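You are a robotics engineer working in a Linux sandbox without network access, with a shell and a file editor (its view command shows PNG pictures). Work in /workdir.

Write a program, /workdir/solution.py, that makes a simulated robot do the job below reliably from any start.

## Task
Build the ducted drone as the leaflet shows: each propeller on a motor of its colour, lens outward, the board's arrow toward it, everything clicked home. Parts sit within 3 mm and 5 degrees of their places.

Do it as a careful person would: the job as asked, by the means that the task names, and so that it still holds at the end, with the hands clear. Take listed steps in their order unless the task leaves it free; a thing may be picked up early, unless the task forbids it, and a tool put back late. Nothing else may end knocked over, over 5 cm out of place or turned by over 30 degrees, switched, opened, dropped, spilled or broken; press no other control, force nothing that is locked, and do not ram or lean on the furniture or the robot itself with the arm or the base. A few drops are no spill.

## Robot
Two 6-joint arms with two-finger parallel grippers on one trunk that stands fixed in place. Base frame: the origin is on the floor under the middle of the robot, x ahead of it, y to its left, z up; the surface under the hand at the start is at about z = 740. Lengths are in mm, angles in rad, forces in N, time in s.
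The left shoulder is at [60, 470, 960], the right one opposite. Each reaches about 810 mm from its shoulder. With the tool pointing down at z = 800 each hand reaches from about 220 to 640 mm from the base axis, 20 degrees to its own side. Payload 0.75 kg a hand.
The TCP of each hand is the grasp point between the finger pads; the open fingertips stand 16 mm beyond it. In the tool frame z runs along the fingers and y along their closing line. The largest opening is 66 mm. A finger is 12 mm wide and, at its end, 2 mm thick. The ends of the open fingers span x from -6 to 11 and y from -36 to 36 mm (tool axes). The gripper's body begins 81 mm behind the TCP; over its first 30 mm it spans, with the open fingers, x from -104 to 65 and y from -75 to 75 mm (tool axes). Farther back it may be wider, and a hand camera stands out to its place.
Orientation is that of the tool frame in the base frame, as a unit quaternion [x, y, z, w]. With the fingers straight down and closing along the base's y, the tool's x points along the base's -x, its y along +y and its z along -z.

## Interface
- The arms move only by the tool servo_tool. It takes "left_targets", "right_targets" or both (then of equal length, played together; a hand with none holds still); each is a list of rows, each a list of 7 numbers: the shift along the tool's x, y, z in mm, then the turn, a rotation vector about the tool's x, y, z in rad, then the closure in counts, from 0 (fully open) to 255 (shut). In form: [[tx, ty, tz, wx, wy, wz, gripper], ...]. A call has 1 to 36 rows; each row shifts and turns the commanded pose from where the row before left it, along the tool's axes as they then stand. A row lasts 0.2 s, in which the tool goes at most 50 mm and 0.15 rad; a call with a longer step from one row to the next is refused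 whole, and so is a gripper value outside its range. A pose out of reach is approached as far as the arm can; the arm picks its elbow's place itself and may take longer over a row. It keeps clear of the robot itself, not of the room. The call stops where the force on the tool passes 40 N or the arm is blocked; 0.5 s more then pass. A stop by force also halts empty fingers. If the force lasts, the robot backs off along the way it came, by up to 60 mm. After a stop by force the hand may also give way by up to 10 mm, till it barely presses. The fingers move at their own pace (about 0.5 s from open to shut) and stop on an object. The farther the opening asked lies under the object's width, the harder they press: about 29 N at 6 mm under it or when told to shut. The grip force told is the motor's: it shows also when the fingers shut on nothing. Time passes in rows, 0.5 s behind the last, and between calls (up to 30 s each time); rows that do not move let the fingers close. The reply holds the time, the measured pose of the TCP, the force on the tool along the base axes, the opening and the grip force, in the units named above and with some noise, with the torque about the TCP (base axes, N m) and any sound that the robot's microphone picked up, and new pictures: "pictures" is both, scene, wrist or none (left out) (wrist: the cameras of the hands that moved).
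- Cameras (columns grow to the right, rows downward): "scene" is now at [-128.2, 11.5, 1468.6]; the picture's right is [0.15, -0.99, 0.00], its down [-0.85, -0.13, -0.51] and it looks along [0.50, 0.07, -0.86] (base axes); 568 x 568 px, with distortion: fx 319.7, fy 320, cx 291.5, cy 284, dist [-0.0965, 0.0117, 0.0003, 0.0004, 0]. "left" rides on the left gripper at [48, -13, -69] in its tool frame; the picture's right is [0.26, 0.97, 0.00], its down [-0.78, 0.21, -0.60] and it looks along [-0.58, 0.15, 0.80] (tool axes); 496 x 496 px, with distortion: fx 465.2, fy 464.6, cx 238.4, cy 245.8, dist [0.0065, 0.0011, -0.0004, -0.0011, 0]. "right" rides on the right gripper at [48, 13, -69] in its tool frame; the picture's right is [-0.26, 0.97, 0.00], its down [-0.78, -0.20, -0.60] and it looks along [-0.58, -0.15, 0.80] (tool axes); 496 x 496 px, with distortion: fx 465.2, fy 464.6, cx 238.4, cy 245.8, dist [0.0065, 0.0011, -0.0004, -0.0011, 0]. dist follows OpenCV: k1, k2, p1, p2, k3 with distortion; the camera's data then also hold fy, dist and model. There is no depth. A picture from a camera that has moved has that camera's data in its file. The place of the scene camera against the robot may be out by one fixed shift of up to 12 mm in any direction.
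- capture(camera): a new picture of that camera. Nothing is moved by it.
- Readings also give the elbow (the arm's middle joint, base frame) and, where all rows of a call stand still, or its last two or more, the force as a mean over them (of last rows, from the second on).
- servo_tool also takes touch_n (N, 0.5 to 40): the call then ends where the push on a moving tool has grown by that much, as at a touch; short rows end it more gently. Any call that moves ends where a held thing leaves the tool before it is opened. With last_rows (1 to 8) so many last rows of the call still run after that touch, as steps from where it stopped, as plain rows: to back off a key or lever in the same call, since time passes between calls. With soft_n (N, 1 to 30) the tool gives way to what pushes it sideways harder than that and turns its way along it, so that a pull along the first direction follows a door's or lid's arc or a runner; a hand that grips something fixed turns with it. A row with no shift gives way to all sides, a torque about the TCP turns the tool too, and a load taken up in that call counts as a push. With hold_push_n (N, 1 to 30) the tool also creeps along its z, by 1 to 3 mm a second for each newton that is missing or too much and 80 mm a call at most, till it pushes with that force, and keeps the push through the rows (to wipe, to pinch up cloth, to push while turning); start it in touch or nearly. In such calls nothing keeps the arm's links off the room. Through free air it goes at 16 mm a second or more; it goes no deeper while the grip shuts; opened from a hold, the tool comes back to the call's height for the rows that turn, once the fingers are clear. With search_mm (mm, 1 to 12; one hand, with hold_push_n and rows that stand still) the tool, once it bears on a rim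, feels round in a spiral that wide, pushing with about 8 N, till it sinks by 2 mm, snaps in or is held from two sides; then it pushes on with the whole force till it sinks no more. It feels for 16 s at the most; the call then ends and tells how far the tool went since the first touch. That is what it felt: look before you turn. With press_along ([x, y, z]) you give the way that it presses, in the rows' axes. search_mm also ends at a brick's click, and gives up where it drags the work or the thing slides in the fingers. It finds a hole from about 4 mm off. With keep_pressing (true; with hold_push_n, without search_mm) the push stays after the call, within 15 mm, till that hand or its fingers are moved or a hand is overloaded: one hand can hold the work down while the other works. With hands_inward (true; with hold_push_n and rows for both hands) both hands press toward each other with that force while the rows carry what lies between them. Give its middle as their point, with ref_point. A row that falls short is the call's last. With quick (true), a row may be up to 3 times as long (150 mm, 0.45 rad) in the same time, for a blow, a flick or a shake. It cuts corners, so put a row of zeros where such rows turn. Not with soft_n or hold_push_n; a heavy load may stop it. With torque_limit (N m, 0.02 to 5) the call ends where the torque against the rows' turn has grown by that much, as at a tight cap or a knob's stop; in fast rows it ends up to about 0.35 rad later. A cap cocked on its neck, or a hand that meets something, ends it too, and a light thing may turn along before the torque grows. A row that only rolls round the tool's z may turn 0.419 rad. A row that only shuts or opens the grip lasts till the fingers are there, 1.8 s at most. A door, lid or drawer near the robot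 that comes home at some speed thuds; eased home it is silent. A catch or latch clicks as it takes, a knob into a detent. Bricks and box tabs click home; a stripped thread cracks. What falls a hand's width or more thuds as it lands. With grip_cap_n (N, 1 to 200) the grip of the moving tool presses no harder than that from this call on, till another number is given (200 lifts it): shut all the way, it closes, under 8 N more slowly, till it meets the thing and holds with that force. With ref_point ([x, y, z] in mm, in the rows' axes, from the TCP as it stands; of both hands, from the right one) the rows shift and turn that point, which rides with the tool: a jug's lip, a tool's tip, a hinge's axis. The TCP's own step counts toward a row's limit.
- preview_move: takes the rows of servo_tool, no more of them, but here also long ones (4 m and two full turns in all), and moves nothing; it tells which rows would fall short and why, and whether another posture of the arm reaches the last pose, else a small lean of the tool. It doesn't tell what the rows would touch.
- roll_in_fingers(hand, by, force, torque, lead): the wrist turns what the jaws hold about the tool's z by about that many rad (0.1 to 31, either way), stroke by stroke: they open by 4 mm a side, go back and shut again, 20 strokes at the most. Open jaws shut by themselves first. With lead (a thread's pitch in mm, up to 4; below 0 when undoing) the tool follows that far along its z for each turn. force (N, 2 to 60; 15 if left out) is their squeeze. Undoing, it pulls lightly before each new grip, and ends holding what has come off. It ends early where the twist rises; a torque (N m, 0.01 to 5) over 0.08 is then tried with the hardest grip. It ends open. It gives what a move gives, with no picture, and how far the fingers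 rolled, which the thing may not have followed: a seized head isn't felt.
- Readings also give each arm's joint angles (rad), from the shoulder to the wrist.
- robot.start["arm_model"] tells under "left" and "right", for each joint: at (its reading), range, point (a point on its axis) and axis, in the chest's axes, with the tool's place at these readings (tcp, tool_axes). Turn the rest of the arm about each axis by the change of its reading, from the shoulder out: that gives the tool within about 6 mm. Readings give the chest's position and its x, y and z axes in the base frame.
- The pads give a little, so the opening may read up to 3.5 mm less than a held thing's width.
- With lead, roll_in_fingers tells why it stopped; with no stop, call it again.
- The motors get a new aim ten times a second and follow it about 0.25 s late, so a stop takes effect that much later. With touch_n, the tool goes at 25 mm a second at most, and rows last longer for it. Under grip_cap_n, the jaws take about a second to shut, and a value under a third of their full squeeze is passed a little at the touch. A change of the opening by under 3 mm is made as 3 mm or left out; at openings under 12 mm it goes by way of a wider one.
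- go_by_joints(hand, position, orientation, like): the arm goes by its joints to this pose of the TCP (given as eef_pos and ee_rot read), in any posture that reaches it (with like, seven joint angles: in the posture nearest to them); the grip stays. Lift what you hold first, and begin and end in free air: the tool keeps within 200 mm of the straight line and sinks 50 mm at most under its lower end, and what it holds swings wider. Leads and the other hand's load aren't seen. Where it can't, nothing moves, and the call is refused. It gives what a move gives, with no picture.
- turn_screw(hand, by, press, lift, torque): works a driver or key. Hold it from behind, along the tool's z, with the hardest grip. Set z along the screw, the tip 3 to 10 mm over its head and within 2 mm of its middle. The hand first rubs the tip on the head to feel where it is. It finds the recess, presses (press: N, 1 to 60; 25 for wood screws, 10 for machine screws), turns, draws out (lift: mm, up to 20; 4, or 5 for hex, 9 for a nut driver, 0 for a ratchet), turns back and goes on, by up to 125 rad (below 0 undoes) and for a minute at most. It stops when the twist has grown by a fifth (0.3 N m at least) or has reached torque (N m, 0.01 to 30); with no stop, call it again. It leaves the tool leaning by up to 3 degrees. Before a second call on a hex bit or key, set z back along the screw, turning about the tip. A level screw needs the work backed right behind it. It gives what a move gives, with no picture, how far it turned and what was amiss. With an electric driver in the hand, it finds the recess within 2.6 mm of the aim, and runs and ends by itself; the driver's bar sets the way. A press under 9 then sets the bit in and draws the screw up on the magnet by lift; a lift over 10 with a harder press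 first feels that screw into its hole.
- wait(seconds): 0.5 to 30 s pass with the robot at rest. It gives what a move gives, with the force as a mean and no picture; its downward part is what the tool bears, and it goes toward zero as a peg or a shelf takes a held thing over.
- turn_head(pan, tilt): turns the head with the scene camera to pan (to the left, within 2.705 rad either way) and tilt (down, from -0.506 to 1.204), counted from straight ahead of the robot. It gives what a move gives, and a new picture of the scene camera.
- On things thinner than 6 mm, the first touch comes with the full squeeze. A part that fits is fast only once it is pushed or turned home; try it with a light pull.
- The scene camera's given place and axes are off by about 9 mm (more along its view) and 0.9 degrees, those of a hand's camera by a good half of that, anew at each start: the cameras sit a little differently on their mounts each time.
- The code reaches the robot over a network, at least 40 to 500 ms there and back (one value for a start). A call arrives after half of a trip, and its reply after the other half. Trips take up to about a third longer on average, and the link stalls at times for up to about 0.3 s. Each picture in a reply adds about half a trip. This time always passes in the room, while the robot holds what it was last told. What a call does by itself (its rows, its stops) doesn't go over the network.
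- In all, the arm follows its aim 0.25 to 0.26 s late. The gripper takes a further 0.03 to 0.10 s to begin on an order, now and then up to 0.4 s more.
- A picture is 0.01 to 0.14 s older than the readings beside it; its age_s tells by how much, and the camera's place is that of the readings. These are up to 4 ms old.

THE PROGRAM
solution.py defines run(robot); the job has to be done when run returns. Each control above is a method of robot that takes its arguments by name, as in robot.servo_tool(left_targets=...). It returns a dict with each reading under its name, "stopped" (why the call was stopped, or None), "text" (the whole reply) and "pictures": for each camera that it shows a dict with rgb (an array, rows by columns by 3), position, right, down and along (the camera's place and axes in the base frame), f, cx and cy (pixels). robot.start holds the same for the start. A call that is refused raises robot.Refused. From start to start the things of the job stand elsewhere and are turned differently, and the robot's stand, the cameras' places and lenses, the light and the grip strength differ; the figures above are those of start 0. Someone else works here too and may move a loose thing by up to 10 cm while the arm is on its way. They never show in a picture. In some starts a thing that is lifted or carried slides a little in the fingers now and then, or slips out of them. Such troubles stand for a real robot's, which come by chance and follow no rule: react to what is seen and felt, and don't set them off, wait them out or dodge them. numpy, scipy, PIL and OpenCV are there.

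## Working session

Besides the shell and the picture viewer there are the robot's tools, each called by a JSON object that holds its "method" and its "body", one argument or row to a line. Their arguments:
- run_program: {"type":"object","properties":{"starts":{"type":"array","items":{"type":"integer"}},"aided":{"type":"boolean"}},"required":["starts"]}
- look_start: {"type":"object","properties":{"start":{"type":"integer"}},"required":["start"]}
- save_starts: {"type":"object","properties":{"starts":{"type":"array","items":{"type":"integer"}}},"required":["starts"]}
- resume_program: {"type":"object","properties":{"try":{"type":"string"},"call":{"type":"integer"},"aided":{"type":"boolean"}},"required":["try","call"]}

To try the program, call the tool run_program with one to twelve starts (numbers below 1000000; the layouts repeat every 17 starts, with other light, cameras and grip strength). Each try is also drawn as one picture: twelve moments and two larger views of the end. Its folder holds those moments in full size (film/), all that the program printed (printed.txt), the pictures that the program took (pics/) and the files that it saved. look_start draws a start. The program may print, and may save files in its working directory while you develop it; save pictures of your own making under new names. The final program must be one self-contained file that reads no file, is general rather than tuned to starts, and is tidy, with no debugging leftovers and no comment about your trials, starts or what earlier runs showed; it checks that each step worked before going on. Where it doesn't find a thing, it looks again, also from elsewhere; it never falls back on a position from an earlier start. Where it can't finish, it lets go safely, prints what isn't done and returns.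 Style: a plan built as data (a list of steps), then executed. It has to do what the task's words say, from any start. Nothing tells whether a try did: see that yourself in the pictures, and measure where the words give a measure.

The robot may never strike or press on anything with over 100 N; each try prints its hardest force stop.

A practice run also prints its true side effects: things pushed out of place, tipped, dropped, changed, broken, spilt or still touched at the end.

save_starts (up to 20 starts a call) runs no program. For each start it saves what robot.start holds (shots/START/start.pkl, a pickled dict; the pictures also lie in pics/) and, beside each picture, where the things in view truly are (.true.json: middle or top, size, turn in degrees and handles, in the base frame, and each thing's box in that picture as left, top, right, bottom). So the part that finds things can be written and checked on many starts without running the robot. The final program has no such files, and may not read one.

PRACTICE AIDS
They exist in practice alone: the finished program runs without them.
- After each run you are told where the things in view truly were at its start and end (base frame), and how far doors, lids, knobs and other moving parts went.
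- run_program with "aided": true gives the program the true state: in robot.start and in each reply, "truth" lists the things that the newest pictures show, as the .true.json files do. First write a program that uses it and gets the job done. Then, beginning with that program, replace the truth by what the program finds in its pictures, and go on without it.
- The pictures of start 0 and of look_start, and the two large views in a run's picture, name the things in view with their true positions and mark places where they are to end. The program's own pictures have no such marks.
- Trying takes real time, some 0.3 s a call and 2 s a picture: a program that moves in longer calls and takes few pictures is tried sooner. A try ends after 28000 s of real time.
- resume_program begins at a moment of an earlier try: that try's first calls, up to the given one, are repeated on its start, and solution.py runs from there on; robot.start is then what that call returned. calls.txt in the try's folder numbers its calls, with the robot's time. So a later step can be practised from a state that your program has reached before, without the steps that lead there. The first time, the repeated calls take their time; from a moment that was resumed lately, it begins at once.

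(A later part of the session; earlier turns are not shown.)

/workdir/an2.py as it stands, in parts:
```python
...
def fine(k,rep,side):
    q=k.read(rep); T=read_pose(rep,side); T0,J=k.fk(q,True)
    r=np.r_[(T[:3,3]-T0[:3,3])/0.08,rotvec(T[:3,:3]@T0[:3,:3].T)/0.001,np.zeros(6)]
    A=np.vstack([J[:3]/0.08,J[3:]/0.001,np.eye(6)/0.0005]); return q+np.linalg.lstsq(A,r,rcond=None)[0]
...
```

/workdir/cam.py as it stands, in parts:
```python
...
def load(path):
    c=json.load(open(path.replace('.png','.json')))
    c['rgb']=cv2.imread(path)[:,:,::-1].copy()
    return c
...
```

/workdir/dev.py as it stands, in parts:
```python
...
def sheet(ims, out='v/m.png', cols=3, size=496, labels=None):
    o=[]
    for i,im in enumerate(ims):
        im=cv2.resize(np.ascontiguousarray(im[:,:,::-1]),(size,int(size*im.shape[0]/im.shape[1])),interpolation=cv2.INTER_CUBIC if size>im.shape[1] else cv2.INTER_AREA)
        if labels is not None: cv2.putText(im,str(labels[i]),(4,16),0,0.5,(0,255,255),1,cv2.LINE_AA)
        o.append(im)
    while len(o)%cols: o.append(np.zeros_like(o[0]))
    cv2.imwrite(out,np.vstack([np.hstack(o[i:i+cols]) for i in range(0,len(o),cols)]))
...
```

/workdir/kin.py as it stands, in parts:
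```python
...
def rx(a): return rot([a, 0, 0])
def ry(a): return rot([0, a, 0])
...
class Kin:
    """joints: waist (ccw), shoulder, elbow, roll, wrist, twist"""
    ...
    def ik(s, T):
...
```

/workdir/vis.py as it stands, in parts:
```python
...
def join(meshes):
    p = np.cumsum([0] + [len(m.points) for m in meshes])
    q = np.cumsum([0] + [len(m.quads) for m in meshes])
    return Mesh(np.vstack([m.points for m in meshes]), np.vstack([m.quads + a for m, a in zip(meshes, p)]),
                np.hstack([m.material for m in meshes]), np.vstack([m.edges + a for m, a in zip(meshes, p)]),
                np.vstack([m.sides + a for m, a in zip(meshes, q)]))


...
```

```bash
cd /workdir && cat dev.py mont.py cam.py an2.py pfit.py t7.py t6.py && ls runs runs/* | head -60 && ls start0/pics && cat shots/0/pics/*scene*.true.json | head -80
```

```text
import glob, pickle, numpy as np, cv2
from kin import *
def loadlog(n):
    return pickle.load(open(glob.glob('runs/%03d_*/log.pkl'%n)[0],'rb'))
def sheet(ims, out='v/m.png', cols=3, size=496, labels=None):
    o=[]
    for i,im in enumerate(ims):
        im=cv2.resize(np.ascontiguousarray(im[:,:,::-1]),(size,int(size*im.shape[0]/im.shape[1])),interpolation=cv2.INTER_CUBIC if size>im.shape[1] else cv2.INTER_AREA)
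        if labels is not None: cv2.putText(im,str(labels[i]),(4,16),0,0.5,(0,255,255),1,cv2.LINE_AA)
        o.append(im)
    while len(o)%cols: o.append(np.zeros_like(o[0]))
    cv2.imwrite(out,np.vstack([np.hstack(o[i:i+cols]) for i in range(0,len(o),cols)]))
def pic(e): return e['rep']['cams'][e['side']]
import sys, cv2, numpy as np, glob, os
def montage(files, out, cols=3, scale=1.0, rot=False):
    ims=[]
    for f in files:
        im=cv2.imread(f) if isinstance(f,str) else f
        if rot: im=im[::-1,::-1].copy()
        im=cv2.resize(im,(int(496*scale),int(496*scale)),interpolation=cv2.INTER_CUBIC if scale>1 else cv2.INTER_AREA)
        if isinstance(f,str): cv2.putText(im,os.path.basename(f)[:-4],(4,16),0,0.55,(0,255,255),2)
        ims.append(im)
    while len(ims)%cols: ims.append(np.zeros_like(ims[0]))
    cv2.imwrite(out,np.vstack([np.hstack(ims[i:i+cols]) for i in range(0,len(ims),cols)]))
if __name__=='__main__':
    run=glob.glob('runs/%03d_*'%int(sys.argv[1]))[0]
    cols=int(sys.argv[2]); scale=float(sys.argv[3]); files=[]
    for a in sys.argv[4:]:
        if '-' in a:
            lo,hi=map(int,a.split('-')); 
            for n in range(lo,hi+1): files+=sorted(glob.glob(f'{run}/pics/{n:03d}_*.png'))
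        else: files+=sorted(glob.glob(f'{run}/pics/{int(a):03d}_*.png'))
    montage(files,'v/m.png',cols,scale,rot=bool(os.environ.get('ROT')))
import numpy as np, cv2, json
def load(path):
    c=json.load(open(path.replace('.png','.json')))
    c['rgb']=cv2.imread(path)[:,:,::-1].copy()
    return c
def K(c): return np.array([[c['f'],0,c['cx']],[0,c['fy'],c['cy']],[0,0,1.]])
def ray(c,uv):
    p=cv2.undistortPoints(np.array(uv,float).reshape(-1,1,2),K(c),np.array(c['dist'],float)).reshape(-1,2)
    R=np.array([c['right'],c['down'],c['along']]).T
    return (R@np.c_[p,np.ones(len(p))].T).T
def onz(c,uv,z):
    d=ray(c,uv); o=np.array(c['position'])
    return o+d*((z-o[2])/d[:,2:3])
from dev import *
def fine(k,rep,side):
    q=k.read(rep); T=read_pose(rep,side); T0,J=k.fk(q,True)
    r=np.r_[(T[:3,3]-T0[:3,3])/0.08,rotvec(T[:3,:3]@T0[:3,:3].T)/0.001,np.zeros(6)]
    A=np.vstack([J[:3]/0.08,J[3:]/0.001,np.eye(6)/0.0005]); return q+np.linalg.lstsq(A,r,rcond=None)[0]
if __name__=='__main__':
  D=loadlog(6); k=Kin(D['start'],'right'); L=D['log']; q0=fine(k,L[1]['rep'],'right'); print(q0)
  for e in L[2:50]: q=fine(k,e['rep'],'right'); print(e['tag'][0][0],np.round(1000*(q-q0),1),np.round(1000*(q-k.ik(e['C']))))
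from dev import *; from models import *
def paramfit(build, P0, free, views, iters=(14,10,8,6,5,4,3,3), ground=ANY, sig=2.0, spread=None, verbose=True):
    """views: dicts pic, T, others, optional arg/group (views of a group share one pose correction)"""
    P=dict(P0); n=len(free)
    for v in views: v.setdefault('T0',v['T'].copy())
    groups=sorted(set(v.get('group',i) for i,v in enumerate(views))); G={g:n+6*i for i,g in enumerate(groups)}; N=n+6*len(groups)
    for reach in iters:
        cache={}; data=[]
        for i,v in enumerate(views):
            a=v.get('arg',())
            if a not in cache:
                M=build(P,*a); cache[a]=(M,[(build(dict(P,**{f:P[f]+0.01}),*a).points-M.points)/0.01 for f in free])
            M,dV=cache[a]; pc=v['pic']
            o=usable(View(pc,[(M,v['T'])]+v.get('others',[]),v.get('ground',ground)).outline(0,4))
            if len(o['kind'])<8: continue
            off,clear=find_edges(pc,o,reach); about=v.setdefault('about',o['points'].mean(0)); S=edge_slopes(pc,o,about)
            E=M.edges[o['edge']]; t=o['t'][:,None]
            Jp=np.array([((d[E[:,0]]*(1-t)+d[E[:,1]]*t)@v['T'][:3,:3].T*S[:,3:]).sum(1) for d in dV]).T.reshape(len(t),n)
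            data.append((v,G[v.get('group',i)],np.c_[Jp,S],off,np.clip((clear-0.1)/0.25,0,1))); v['o']=o; v['off']=np.where(clear>0.12,off,np.nan)
        x=np.zeros(N); tr=np.linalg.inv(spread if spread is not None else spread_of(4,10))
        for scale in np.geomspace(reach,max(0.8,reach/5),6):
            H=np.zeros((N,N)); b=np.zeros(N); H[:n,:n]=np.eye(n)/sig**2; b[:n]=[(P0[f]-P[f])/sig**2 for f in free]; done=set()
            for v,g,J,off,w0 in data:
                idx=np.r_[0:n,g:g+6]; r=off-J@x[idx]; w=w0/(1+(r/scale)**2)**2*0.5/max(1,scale/2)**2
                H[np.ix_(idx,idx)]+=J.T@(w[:,None]*J); b[idx]+=J.T@(w*off); v['share']=((abs(r)<1.5)&(w0>0.2)).mean(); v['med']=np.median(abs(r[w0>0.2])) if (w0>0.2).any() else 9
                if g not in done: done.add(g); H[g:g+6,g:g+6]+=tr; b[g:g+6]-=tr@twist(v['T']@inv(v['T0']),v['about'])
            x=np.linalg.solve(H+1e-6*np.eye(N),b)
        for j,f in enumerate(free): P[f]+=x[j]
        for v,g,*_ in data: v['T']=nudge(x[g:g+6],v['about'])@v['T']
    sd=np.sqrt(np.diag(np.linalg.inv(H+1e-6*np.eye(N))))[:n]
    if verbose:
        print(', '.join('%s=%.2f(%.2f)'%(f,P[f],s) for f,s in zip(free,sd))); print('share',np.array([v.get('share',0) for v in views]),'med',np.median([v.get('med',9) for v in views]))
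    return P
from pfit import *
import sys
L=loadlog(5)['log']; rad=np.radians
def W(x,y,z,yaw,off=(0,0,0)): return pose(rz(rad(yaw)),(x,y,z))@pose(None,off)
cam1=W(410,-188,745,38,(-4,0,0)); cam2=W(406,-149,745,43,(-4,0,0))
ant=W(388,-32,747,11)@pose(ry(rad(85)))@pose(None,(0,0,-27.5))
S=dict(board=(board,PB,[(i,W(416,-102,753,-188)) for i in (40,41,43,44,46,55,63,88)],'gy gr gc at ab aw ae asw cz pz',DARK),
 camera=(camera,PK,[(48,cam1),(49,cam1)]+[(i,cam2) for i in (51,53,55,57,88)],'kx kz kr lz lrad',DARK),
 battery=(battery,PA,[(i,W(499,-244,745,-2)) for i in (67,68,70,72,74,76)],'ax az ar cap',DARK),
 antenna=(antenna,PT,[(i,ant) for i in (78,79,81,83,85,11,33)],'pr_ pl sr h0 hr hc pc',LIGHT),
 duct=(duct,PD,[(i,W(446,413,745,0)) for i in (34,35,37)],'dri dh dri2 dro2',DARK),
 prop=(propeller,PP,[(i,W(347,-102,753,-98)) for i in (87,88,90,92,94)],'ur hole bz pitch pitch2 w0 w1 w2 w3 w4 w5 sweep',DARK),
 canopy=(canopy,PY,[(i,W(481,-162,745,-96)) for i in (59,60,62,63,65,49,53)],'cy ch wx wy wh wo qx qhx qhy vx vw v0 v1 vo qo cr',DARK))
out=[]
for name in sys.argv[1:]:
    build,P0,items,free,ground=S[name]; views=[]; M=build(P0)
    for i,w in items:
        e=L[i]; P=Picture(pic(e)); F=(fingers(62),inv(P.pose)@read_pose(e['rep'],e['side'])); best=None
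        for dy in range(-9,10,3):
            T0=inv(P.pose)@pose(None,w[:3,3])@pose(rz(rad(dy)))@pose(w[:3,:3]); o=usable(View(P,[(M,T0),F],ground).outline(0,3))
            if len(o['kind'])<8: continue
            about=o['points'].mean(0); sh,sc=best_shift(P,o,66)
            if best is None or sc>best[0]: best=(sc,shifted(P,T0,about,sh),dy)
        if best: views.append(dict(i=i,pic=P,T=best[1],others=[F],dy=best[2]))
    print(name,[v['dy'] for v in views]); P=paramfit(build,P0,free.split(),views,(12,10,8,6,5,4,3,3),ground,spread=spread_of(3,6))
    for v in views[:4]:
        im=draw(v['pic'],v['o'],v['off'],3); c=np.clip(v['o']['pixels'].mean(0).astype(int),140,356)*3; out.append(im[c[1]-420:c[1]+420,c[0]-420:c[0]+420])
    print(np.array([np.r_[(v['pic'].pose@v['T'])[:3,3],np.degrees((v['pic'].pose@v['T'])[:2,2])] for v in views]).T)
sheet(out,cols=4,size=480)
from pfit import *
from scipy.optimize import least_squares
D=loadlog(5); L=D['log']; Ts=pickle.load(open('chassis_T4.pkl','rb')); k=Kin(D['start'],'left')
c=D['start']['pictures']['left']; X0=inv(k.fk(np.array(D['start']['arm_model']['left']['at'])[[0,1,3,4,5,6]]*k.sign))@Picture(c).pose
obs=[]
for i,T in Ts.items():
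    P=Picture(pic(L[i])); q=k.ik(P.pose@inv(X0)); qprev=k.read(L[i-1]['rep']); obs.append((q,T,np.sign(q-qprev)*np.clip(abs(q-qprev)/0.02,0,1),k.read(L[i]['rep'])))
print('q check',np.abs(np.array([o[0]-o[3] for o in obs])).max(0))
def grav(q):
    R1=ry(q[1]); e=R1@[60,0,300]; R3=R1@ry(q[2]-np.pi/2); w=R3@[300,0,0]; R5=R3@rx(q[3])@ry(q[4]); h=R5@[100,0,0]
    g=np.array([0,0,-1.]); m=np.cross(h,g)
    return np.array([0,(e[0]*2.5+w[0]*1.6+h[0])/1000,(w[0]*1.6+h[0])/600,m@R3[:,0]/100,m@(R3@rx(q[3]))[:,1]/100,0])
def res(x,mode):
    W=pose(rz(np.radians(178)+x[0]),np.array([432,104,740])+x[1:4]); X=X0@pose(rot(x[4:7]),x[7:10]); out=[]
    for q,T,d,_ in obs:
        qq=q+x[10:16]+(x[16:22]*grav(q) if mode>0 else 0)+(x[22:28]*d if mode>1 else 0)+(x[28:34]*np.tanh(grav(q)*20) if mode>2 else 0)
        E=twist(inv(k.fk(qq)@X)@W@inv(T),np.array([0,0,150.])); out+=list(E*[300,300,300,1,1,1])
    return np.r_[out,x[0]*50,x[1:4]/[.5,.5,.3],x[4:7]/0.01*.5,x[7:10]/4*.5,x[10:]/0.05*.5]
for mode in range(4):
    s=least_squares(res,np.zeros(34),args=(mode,),x_scale='jac'); r=s.fun[:6*len(obs)].reshape(-1,6)
    print(mode,'rms',r.std(0)*[.19,.19,.19,1,1,1],'X',np.degrees(s.x[4:7]),s.x[7:10]); print(np.degrees(s.x[10:]).reshape(4,6)[:mode+1])
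runs:
002_start9
003_start9
004_start9
005_start1
006_start12
006_start4

runs/002_start9:
pics

runs/003_start9:
calls.txt
film
film.png
pics
printed.txt
solution.py

runs/004_start9:
calls.txt
film
film.png
log.pkl
pics
printed.txt
solution.py

runs/005_start1:
calls.txt
film
film.png
log.pkl
pics
printed.txt
solution.py

runs/006_start12:
calls.txt
film
film.png
log.pkl
pics
printed.txt
solution.py

runs/006_start4:
calls.txt
film
film.png
log.pkl
pics
printed.txt
solution.py
000_left.json
000_left.png
000_right.json
000_right.png
000_scene.json
000_scene.png
{"time_s": 0.0, "things": [{"name": "ducted drone chassis", "centre": [485.0, 48.0, 753.0], "size": [213.0, 180.0, 26.0], "yaw": -91.0, "tilt": 0, "foot_top_z": [740.0, 766.0], "box": [269, 205, 345, 258]}, {"name": "flight board", "centre": [445.0, -141.0, 756.0], "size": [29.0, 29.0, 7.0], "yaw": -90.0, "tilt": 0, "foot_top_z": [753.0, 760.0], "box": [368, 241, 378, 251]}, {"name": "duct", "centre": [401.0, 406.0, 757.0], "size": [86.0, 86.0, 24.0], "yaw": -107.0, "tilt": 0, "foot_top_z": [745.0, 769.0], "box": [165, 222, 196, 251]}, {"name": "small green propeller", "centre": [330.0, -151.0, 758.0], "size": [75.0, 13.0, 9.0], "yaw": -90.0, "tilt": 0, "foot_top_z": [753.0, 762.0], "box": [362, 278, 391, 285]}, {"name": "duct", "centre": [514.0, 371.0, 757.0], "size": [86.0, 86.0, 24.0], "yaw": -107.0, "tilt": 0, "foot_top_z": [745.0, 769.0], "box": [188, 195, 219, 222]}, {"name": "small pink propeller", "centre": [378.0, -151.0, 758.0], "size": [75.0, 13.0, 9.0], "yaw": -90.0, "tilt": 0, "foot_top_z": [753.0, 762.0], "box": [363, 263, 391, 268]}, {"name": "duct", "centre": [367.0, 293.0, 757.0], "size": [86.0, 86.0, 24.0], "yaw": -107.0, "tilt": 0, "foot_top_z": [745.0, 769.0], "box": [199, 235, 232, 265]}, {"name":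 "small pink propeller", "centre": [330.0, -255.0, 758.0], "size": [75.0, 13.0, 9.0], "yaw": -90.0, "tilt": 0, "foot_top_z": [753.0, 762.0], "box": [402, 283, 430, 289]}, {"name": "duct", "centre": [480.0, 259.0, 757.0], "size": [86.0, 86.0, 24.0], "yaw": -107.0, "tilt": 0, "foot_top_z": [745.0, 769.0], "box": [221, 208, 251, 235]}, {"name": "small green propeller", "centre": [378.0, -255.0, 758.0], "size": [75.0, 13.0, 9.0], "yaw": -90.0, "tilt": 0, "foot_top_z": [753.0, 762.0], "box": [401, 268, 429, 274]}, {"name": "nose camera", "centre": [442.0, -207.0, 758.0], "size": [22.0, 28.0, 26.0], "yaw": -90.0, "tilt": 0, "foot_top_z": [745.0, 771.0], "box": [392, 243, 401, 255]}, {"name": "tail antenna", "centre": [295.0, -133.0, 753.0], "size": [16.0, 16.0, 55.0], "yaw": 77.0, "tilt": 90, "foot_top_z": [744.0, 763.0], "box": [365, 283, 375, 303]}, {"name": "canopy", "centre": [519.0, -172.0, 758.0], "size": [38.0, 76.0, 26.0], "yaw": 88.0, "tilt": 0, "foot_top_z": [745.0, 771.0], "box": [376, 216, 392, 241]}, {"name": "clip-in battery", "centre": [552.0, -238.0, 757.0], "size": [30.0, 58.0, 24.0], "yaw": -164.0, "tilt": 0, "foot_top_z": [745.0, 769.0], "box": [394, 214, 418, 229]}, {"name": "small parts tray", "centre": [442.0, -203.0, 749.0], "size": [220.0, 290.0, 18.0], "yaw": -90.0, "tilt": 0, "foot_top_z": [740.0, 758.0], "box": [353, 209, 438, 303]}, {"name": "duct tray", "centre": [441.0, 332.0, 745.0], "size": [250.0, 250.0, 11.0], "yaw": -107.0, "tilt": 0, "foot_top_z": [740.0, 751.0], "box": [151, 190, 266, 279]}]}
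```

View /workdir/start0/pics/000_scene.png

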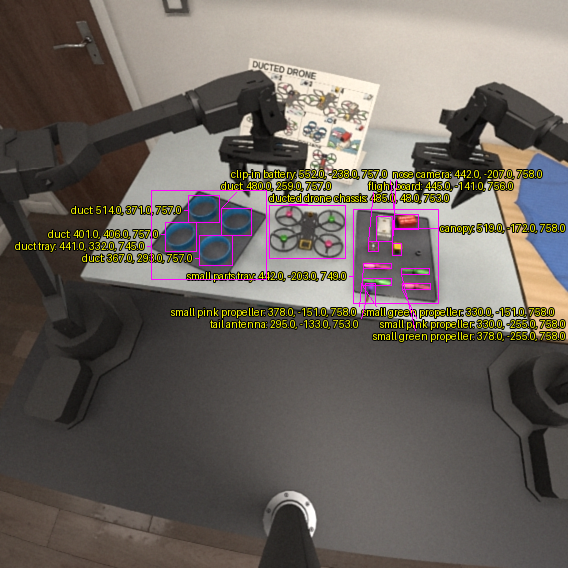

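```bash
cd /workdir && df -h . | tail -1 && cat > lay.py <<'E'
import json,glob,numpy as np
def truth(s):
    d={}
    for f in sorted(glob.glob(f'shots/{s}/pics/*.true.json')):
        for t in json.load(open(f))['things']: d[(t['name'],tuple(t['centre']))]=t
    return list(d.values())
if __name__=='__main__':
  for s in range(17):
    o=[]
    for n in ('chassis','parts tray','duct tray','nose camera','canopy','battery','antenna'):
        t=[t for t in truth(s) if n in t['name']]
        if not t: o.append(n+'?'); continue
        t=t[0]; c=t['centre']; r=np.hypot(c[0]-60,c[1]+470); az=np.degrees(np.arctan2(c[1]+470,c[0]-60))
        o.append('%s %d,%d y%d'%(n[:3],c[0],c[1],(t['yaw']-90+180)%360-180)+('' if 'tray' in n else ' r%d/%d'%(r,(t['yaw']-90-az+180)%360-180))+(' z%d t%d'%(t['foot_top_z'][0],t['tilt']) if n=='antenna' else ''))
    print(s,' | '.join(o))
E
python lay.py; python - <<'E'
import pickle,glob
D=pickle.load(open(glob.glob('/workdir/runs/004_*/log.pkl')[0],'rb'))
print(D['log'][-3]['rep']['text']); print(D['log'][-3]['rep'].keys()); print(D['start'].keys())
E
head -5 runs/005_start1/calls.txt | cut -c1-250; ls runs/005_start1/pics | head; cat runs/005_start1/pics/$(ls runs/005_start1/pics | grep json | sed -n 8p) | cut -c1-700
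```

```text
/dev/vda        252G  1.6G   80G   2% /
0 cha 485,48 y179 r670/128 | par 442,-203 y-180 | duc 441,332 y163 | nos 442,-207 y-180 r463/145 | can 519,-172 y-2 r547/-34 | bat 552,-238 y106 r543/80 | ant 295,-133 y-13 r410/-68 z744 t90
1 cha 432,104 y178 r684/120 | par 403,-163 y172 | duc 392,363 y178 | nos 410,-188 y38 r449/0 | can 481,-162 y-96 r521/-132 | bat 499,-244 y-2 r493/-29 | ant 388,-32 y11 r547/-42 z738 t90
2 cha 426,55 y-171 r639/133 | par 396,-221 y177 | duc 392,355 y175 | nos 454,-275 y95 r439/68 | can 498,-164 y135 r534/100 | bat 571,-285 y-145 r543/-164 | ant 348,-90 y-177 r476/130 z738 t90
3 cha 553,49 y-69 r715/-115 | par 493,-218 y-169 | duc 489,347 y175 | nos 527,-118 y17 r584/-20 | can 566,-155 y-169 r596/159 | bat 612,-266 y145 r588/124 | ant 469,-111 y-39 r544/-80 z740 t102
4 cha 519,-21 y-64 r642/-108 | par 437,-291 y179 | duc 437,257 y-179 | nos 478,-295 y-121 r453/-143 | can 641,-245 y97 r623/75 | bat 529,-275 y-91 r507/-113 | ant 382,-411 y-162 r327/-172 z739 t99
5 cha 510,-33 y117 r627/72 | par 453,-349 y179 | duc 449,247 y175 | nos 476,-346 y-169 r434/174 | can 538,-303 y179 r506/159 | bat 562,-366 y49 r512/37 | ant 278,-259 y96 r303/51 z738 t90
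6 cha 479,36 y-88 r656/-138 | par 435,-251 y-178 | duct tray? | nos 457,-274 y90 r442/63 | can 518,-201 y-178 r531/151 | bat 548,-273 y-55 r526/-76 | ant 289,-329 y91 r268/59 z745 t90
7 cha 537,36 y90 r695/43 | par 487,-226 y175 | duc 505,312 y178 | nos 486,-230 y175 r488/145 | can 574,-150 y0 r605/-31 | bat 671,-134 y-105 r697/-133 | ant 482,-92 y-171 r566/147 z738 t90
8 cha 516,8 y-107 r660/-153 | par 450,-262 y-180 | duc 443,303 y-176 | nos 295,-353 y9 r262/-17 | can 666,-198 y61 r664/36 | bat 522,-317 y-158 r486/-176 | ant 363,-388 y176 r313/160 z738 t90
9 cha 502,79 y-178 r704/130 | par 450,-212 y-168 | duc 440,351 y169 | nos 501,-230 y-63 r502/-91 | can 500,-132 y-78 r554/-115 | bat 612,-80 y-107 r675/-142 | ant 523,-281 y-89 r500/-111 z745 t90
10 cha 467,13 y177 r631/127 | par 400,-262 y-180 | duc 401,302 y-180 | nos 432,-345 y165 r392/146 | can 484,-214 y-180 r495/148 | bat 590,-171 y-58 r608/-87 | ant 309,-148 y-94 r407/-146 z739 t99
11 cha 568,27 y-172 r710/143 | par 494,-274 y178 | duc 488,310 y174 | nos 495,-300 y35 r467/13 | can 599,-211 y1 r597/-24 | bat 588,-303 y-109 r553/-126 | ant 429,-139 y-173 r495/145 z738 t90
12 cha 499,-38 y90 r615/45 | par 450,-312 y-180 | duc 440,241 y-165 | nos 502,-310 y-159 r470/-178 | can 537,-245 y-13 r527/-38 | bat 660,-268 y-105 r633/-123 | ant 512,-437 y173 r453/168 z738 t90
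13 cha 532,47 y-74 r700/-121 | par 450,-212 y-180 | duc 440,338 y-177 | nos 468,-219 y160 r479/128 | can 534,-164 y-180 r564/147 | bat 713,-215 y-74 r701/-95 | ant 293,-111 y85 r427/27 z738 t90
14 cha 481,-9 y171 r624/123 | par 450,-262 y-180 | duc 448,272 y-177 | nos 282,-270 y126 r298/83 | can 541,-290 y-127 r513/-147 | bat 711,-299 y21 r673/6 | ant 474,-387 y159 r422/147 z740 t90
15 cha 516,13 y73 r664/26 | par 444,-260 y-178 | duct tray? | nos 444,-264 y-178 r435/153 | can 651,-228 y103 r638/80 | bat 528,-263 y39 r511/15 | ant 454,-302 y-79 r428/-102 z745 t90
16 cha 455,94 y172 r688/117 | par 400,-162 y-180 | duc 393,358 y-178 | nos 241,-288 y-83 r256/-128 | can 484,-114 y-180 r553/139 | bat 609,-136 y-98 r642/-129 | ant 455,-158 y-137 r503/-175 z745 t90
time: 197.1
left_eef_pos: [320.5, 149.8, 1030.8]
left_ee_rot: [0.001, 1.0, 0.003, -0.006]
left_ft_force: [-0.1, 0.3, -0.6]
left_wrist_torque: [0.01, 0.04, 0.01]
left_grip_width: 66.0
left_grip_force: 0.1
left_joint angles: [0.887, 0.192, 0.0, 1.421, 0.005, 1.543, 0.883]
left_elbow: [132.9, 380.1, 1243.0]
right_eef_pos: [444.6, -428.1, 794.8]
right_ee_rot: [-0.001, 1.0, 0.001, -0.011]
right_ft_force: [-0.9, -0.4, -4.8]
right_wrist_torque: [0.02, -0.2, -0.03]
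right_grip_width: 0.0
right_grip_force: 0.0
right_joint angles: [0.106, 0.433, 0.0, 1.927, 0.007, 0.805, 0.098]
right_elbow: [239.1, -451.0, 1206.9]
right joints allow a turn about the tool's z of: [2.967, -3.142]
chest position: [0.1, -0.1, 960.0]
chest axes: [[1.0, 0.0, 0.0], [0.0, 1.0, 0.0], [0.0, 0.0, 1.0]]
head pan, tilt: [0.091, 0.942]
stops so far: 1, the hardest at 44 N
dict_keys(['stopped', 'text', 'time', 'left_eef_pos', 'left_ee_rot', 'left_ft_force', 'left_wrist_torque', 'left_grip_width', 'left_grip_force', 'left_joint angles', 'left_elbow', 'right_eef_pos', 'right_ee_rot', 'right_ft_force', 'right_wrist_torque', 'right_grip_width', 'right_grip_force', 'right_joint angles', 'right_elbow', "right joints allow a turn about the tool's z of", 'chest position', 'chest axes', 'head pan, tilt', 'stops so far', 'cams'])
dict_keys(['stopped', 'text', 'time', 'left_eef_pos', 'left_ee_rot', 'left_ft_force', 'left_wrist_torque', 'left_grip_width', 'left_grip_force', 'left_joint angles', 'left_elbow', 'right_eef_pos', 'right_ee_rot', 'right_ft_force', 'right_wrist_torque', 'right_grip_width', 'right_grip_force', 'right_joint angles', 'right_elbow', 'chest position', 'chest axes', 'head pan, tilt', 'pictures', 'arm_model'])
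1 1.9 s go_by_joints
2 3.8 s go_by_joints
3 5.9 s servo_tool
4 7.0 s servo_tool
5 10.4 s servo_tool
000_left.json
000_left.png
000_right.json
000_right.png
000_scene.json
000_scene.png
003_left.json
003_left.png
006_left.json
006_left.png
{"position": [363.2, 83.8, 879.1], "right": [-0.2526, 0.9675, 0.0034], "down": [0.7759, 0.2005, 0.5982], "along": [0.5781, 0.1538, -0.8013], "f": 465.2, "cx": 238.4, "cy": 245.8, "fy": 464.6, "dist": [0.0065, 0.0011, -0.0004, -0.0011, 0], "model": "radial", "age_s": 0.051}
```

```bash
cd /workdir && python - <<'E'
from dev import *
ims=[];lab=[]
for s in (2,3,5,7,10,13):
    S=pickle.load(open(f'shots/{s}/start.pkl','rb')); ims.append(S['pictures']['scene']['rgb'][130:330,110:490]); lab.append(s)
sheet(ims,cols=2,size=760,labels=lab)
E
```

```text
(no output)
```

View /workdir/v/m.png

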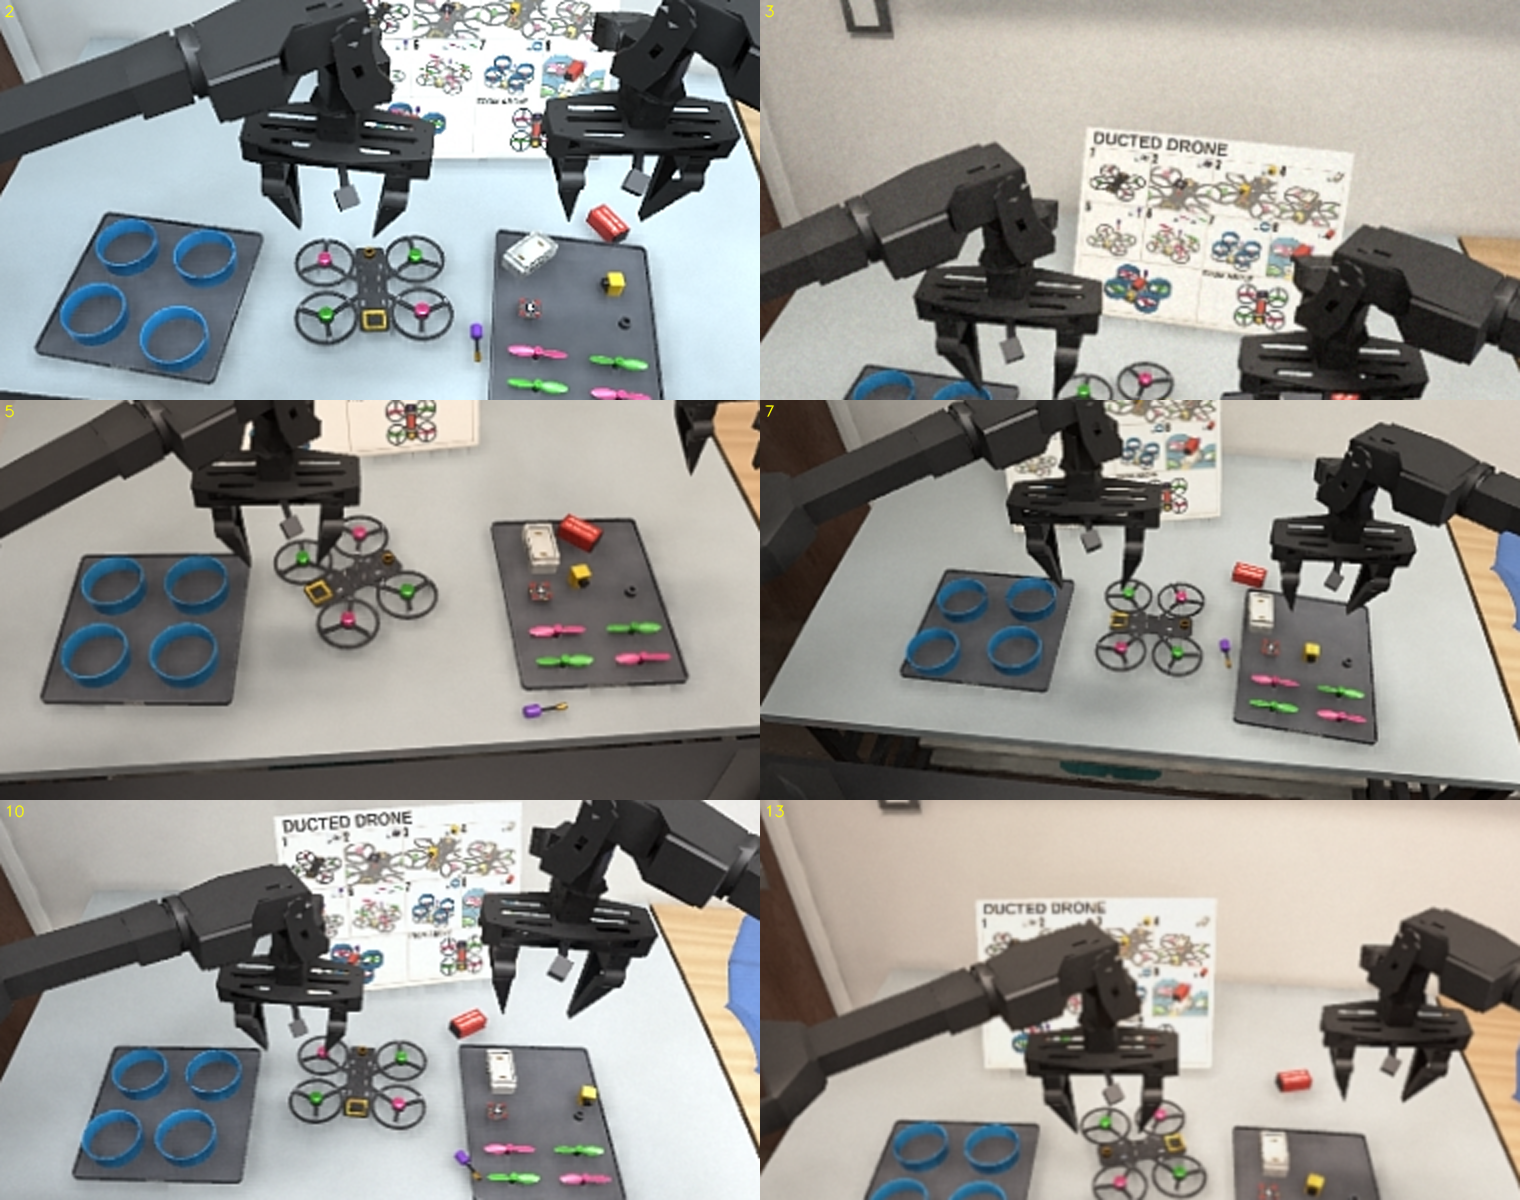

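```bash
cd /workdir && cat > t8.py <<'E'
from dev import *; from an2 import fine
def grav(q):
    R1=ry(q[1]); e=R1@[60,0,300]; R3=R1@ry(q[2]-np.pi/2); w=R3@[300,0,0]; R5=R3@rx(q[3])@ry(q[4]); h=R5@[100,0,0]
    m=np.cross(h,[0,0,-1.])
    return e[0]/300,w[0]/300,h[0]/100,m@R3[:,0]/100,m@(R3@rx(q[3]))[:,1]/100
rows=[]
for f in ['runs/005_start1','runs/006_start4','runs/006_start12','runs/004_start9']:
    D=pickle.load(open(f+'/log.pkl','rb')); K={s:Kin(D['start'],s) for s in ('left','right')}; last={}
    for e in D['log']:
        s=e['side']; q=fine(K[s],e['rep'],s); qc=K[s].ik(e['C'])
        if s in last and qc is not None and not e['rep']['stopped']: rows.append((f[5:],s,q,q-qc,q-last[s],grav(q)))
        last[s]=q
for j in range(6):
  for d in (1,-1):
    for key in sorted(set(r[:2] for r in rows)):
        R=[r for r in rows if r[:2]==key and r[4][j]*d>0.015 and abs(r[3]).max()<0.08]
        if len(R)<6: continue
        y=np.array([r[3][j] for r in R])*1000; G=np.array([r[5] for r in R])
        X={0:G[:,:0],1:(G[:,0]+0.65*G[:,1]+0.12*G[:,2])[:,None],2:(G[:,1]+0.2*G[:,2])[:,None],3:G[:,3:4],4:G[:,4:5],5:G[:,:0]}[j]
        A=np.c_[np.ones(len(y)),X]; c=np.linalg.lstsq(A,y,rcond=None)[0]
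        print(j,d,key,len(y),'mean %.1f sd %.1f'%(y.mean(),y.std()),c,'res %.1f'%(y-A@c).std(),'xrange',np.round([X.min(),X.max()],2) if X.size else '')
E
python t8.py
```

```text
0 1 ('004_start9', 'right') 13 mean -3.9 sd 2.8 [-3.87] res 2.8 xrange 
0 1 ('005_start1', 'left') 12 mean -2.3 sd 1.4 [-2.34] res 1.4 xrange 
0 1 ('005_start1', 'right') 18 mean -2.2 sd 1.9 [-2.22] res 1.9 xrange 
0 -1 ('004_start9', 'right') 18 mean 3.0 sd 2.7 [3.04] res 2.7 xrange 
0 -1 ('005_start1', 'left') 11 mean 1.6 sd 1.9 [1.62] res 1.9 xrange 
0 -1 ('005_start1', 'right') 14 mean 0.7 sd 3.5 [0.73] res 3.5 xrange 
1 1 ('004_start9', 'right') 19 mean 0.9 sd 3.6 [-12.25  12.41] res 3.4 xrange [0.86 1.28]
1 1 ('005_start1', 'left') 11 mean 5.1 sd 3.9 [-2.52  5.55] res 3.8 xrange [1.06 1.58]
1 1 ('005_start1', 'right') 20 mean 4.0 sd 3.8 [0.87 2.35] res 3.7 xrange [0.84 1.55]
1 -1 ('004_start9', 'right') 20 mean 27.5 sd 5.3 [ 38.74 -11.75] res 5.2 xrange [0.56 1.08]
1 -1 ('005_start1', 'left') 22 mean 40.7 sd 8.8 [ 2.84 31.13] res 6.3 xrange [0.69 1.48]
1 -1 ('005_start1', 'right') 37 mean 39.2 sd 5.4 [13.92 21.23] res 3.5 xrange [0.68 1.54]
2 1 ('004_start9', 'right') 16 mean 6.9 sd 7.2 [-31.14  43.59] res 6.6 xrange [0.69 0.94]
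2 1 ('005_start1', 'left') 14 mean -0.2 sd 5.6 [ 15.36 -18.49] res 5.4 xrange [0.71 0.94]
2 1 ('005_start1', 'right') 22 mean 1.1 sd 5.2 [-23.87  30.99] res 4.6 xrange [0.63 0.94]
2 -1 ('004_start9', 'right') 15 mean 20.9 sd 5.8 [-4.58 27.84] res 5.7 xrange [0.87 0.98]
2 -1 ('005_start1', 'left') 20 mean 15.3 sd 5.5 [18.45 -3.55] res 5.5 xrange [0.79 0.99]
2 -1 ('005_start1', 'right') 35 mean 17.6 sd 7.7 [-18.16  39.84] res 7.6 xrange [0.8  0.98]
3 1 ('004_start9', 'right') 13 mean -4.2 sd 3.2 [-3.39 24.17] res 2.6 xrange [-0.23  0.06]
3 1 ('005_start1', 'left') 9 mean -3.5 sd 4.9 [-1.71 18.7 ] res 3.8 xrange [-0.4   0.13]
3 1 ('005_start1', 'right') 20 mean -5.3 sd 6.2 [-5.93 26.59] res 5.2 xrange [-0.23  0.25]
3 -1 ('004_start9', 'right') 14 mean 3.9 sd 3.1 [3.41 5.54] res 3.0 xrange [-0.28  0.27]
3 -1 ('005_start1', 'left') 10 mean 4.2 sd 3.1 [3.99 6.58] res 2.9 xrange [-0.18  0.33]
3 -1 ('005_start1', 'right') 21 mean 2.0 sd 4.9 [ 1.18 22.51] res 4.2 xrange [-0.28  0.23]
4 1 ('004_start9', 'right') 25 mean -9.0 sd 4.3 [-9.19 -9.65] res 4.2 xrange [-0.13  0.2 ]
4 1 ('005_start1', 'left') 19 mean -5.0 sd 4.4 [-4.15  6.36] res 4.1 xrange [-0.53  0.33]
4 1 ('005_start1', 'right') 34 mean -7.6 sd 5.1 [-7.6   2.07] res 5.1 xrange [-0.44  0.47]
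4 -1 ('004_start9', 'right') 19 mean -4.4 sd 4.8 [-4.27 -1.68] res 4.8 xrange [-0.08  0.35]
4 -1 ('005_start1', 'left') 15 mean 6.2 sd 3.5 [ 6.36 -1.76] res 3.5 xrange [-0.02  0.42]
4 -1 ('005_start1', 'right') 23 mean 2.6 sd 4.4 [2.38 2.08] res 4.4 xrange [-0.03  0.43]
5 1 ('004_start9', 'right') 13 mean -5.5 sd 4.6 [-5.48] res 4.6 xrange 
5 1 ('005_start1', 'left') 17 mean -5.0 sd 3.0 [-5.02] res 3.0 xrange 
5 1 ('005_start1', 'right') 10 mean -4.1 sd 4.6 [-4.13] res 4.6 xrange 
5 -1 ('004_start9', 'right') 18 mean 6.6 sd 3.9 [6.64] res 3.9 xrange 
5 -1 ('005_start1', 'left') 13 mean 4.0 sd 5.8 [4.01] res 5.8 xrange 
5 -1 ('005_start1', 'right') 36 mean 1.7 sd 7.2 [1.66] res 7.2 xrange 
```

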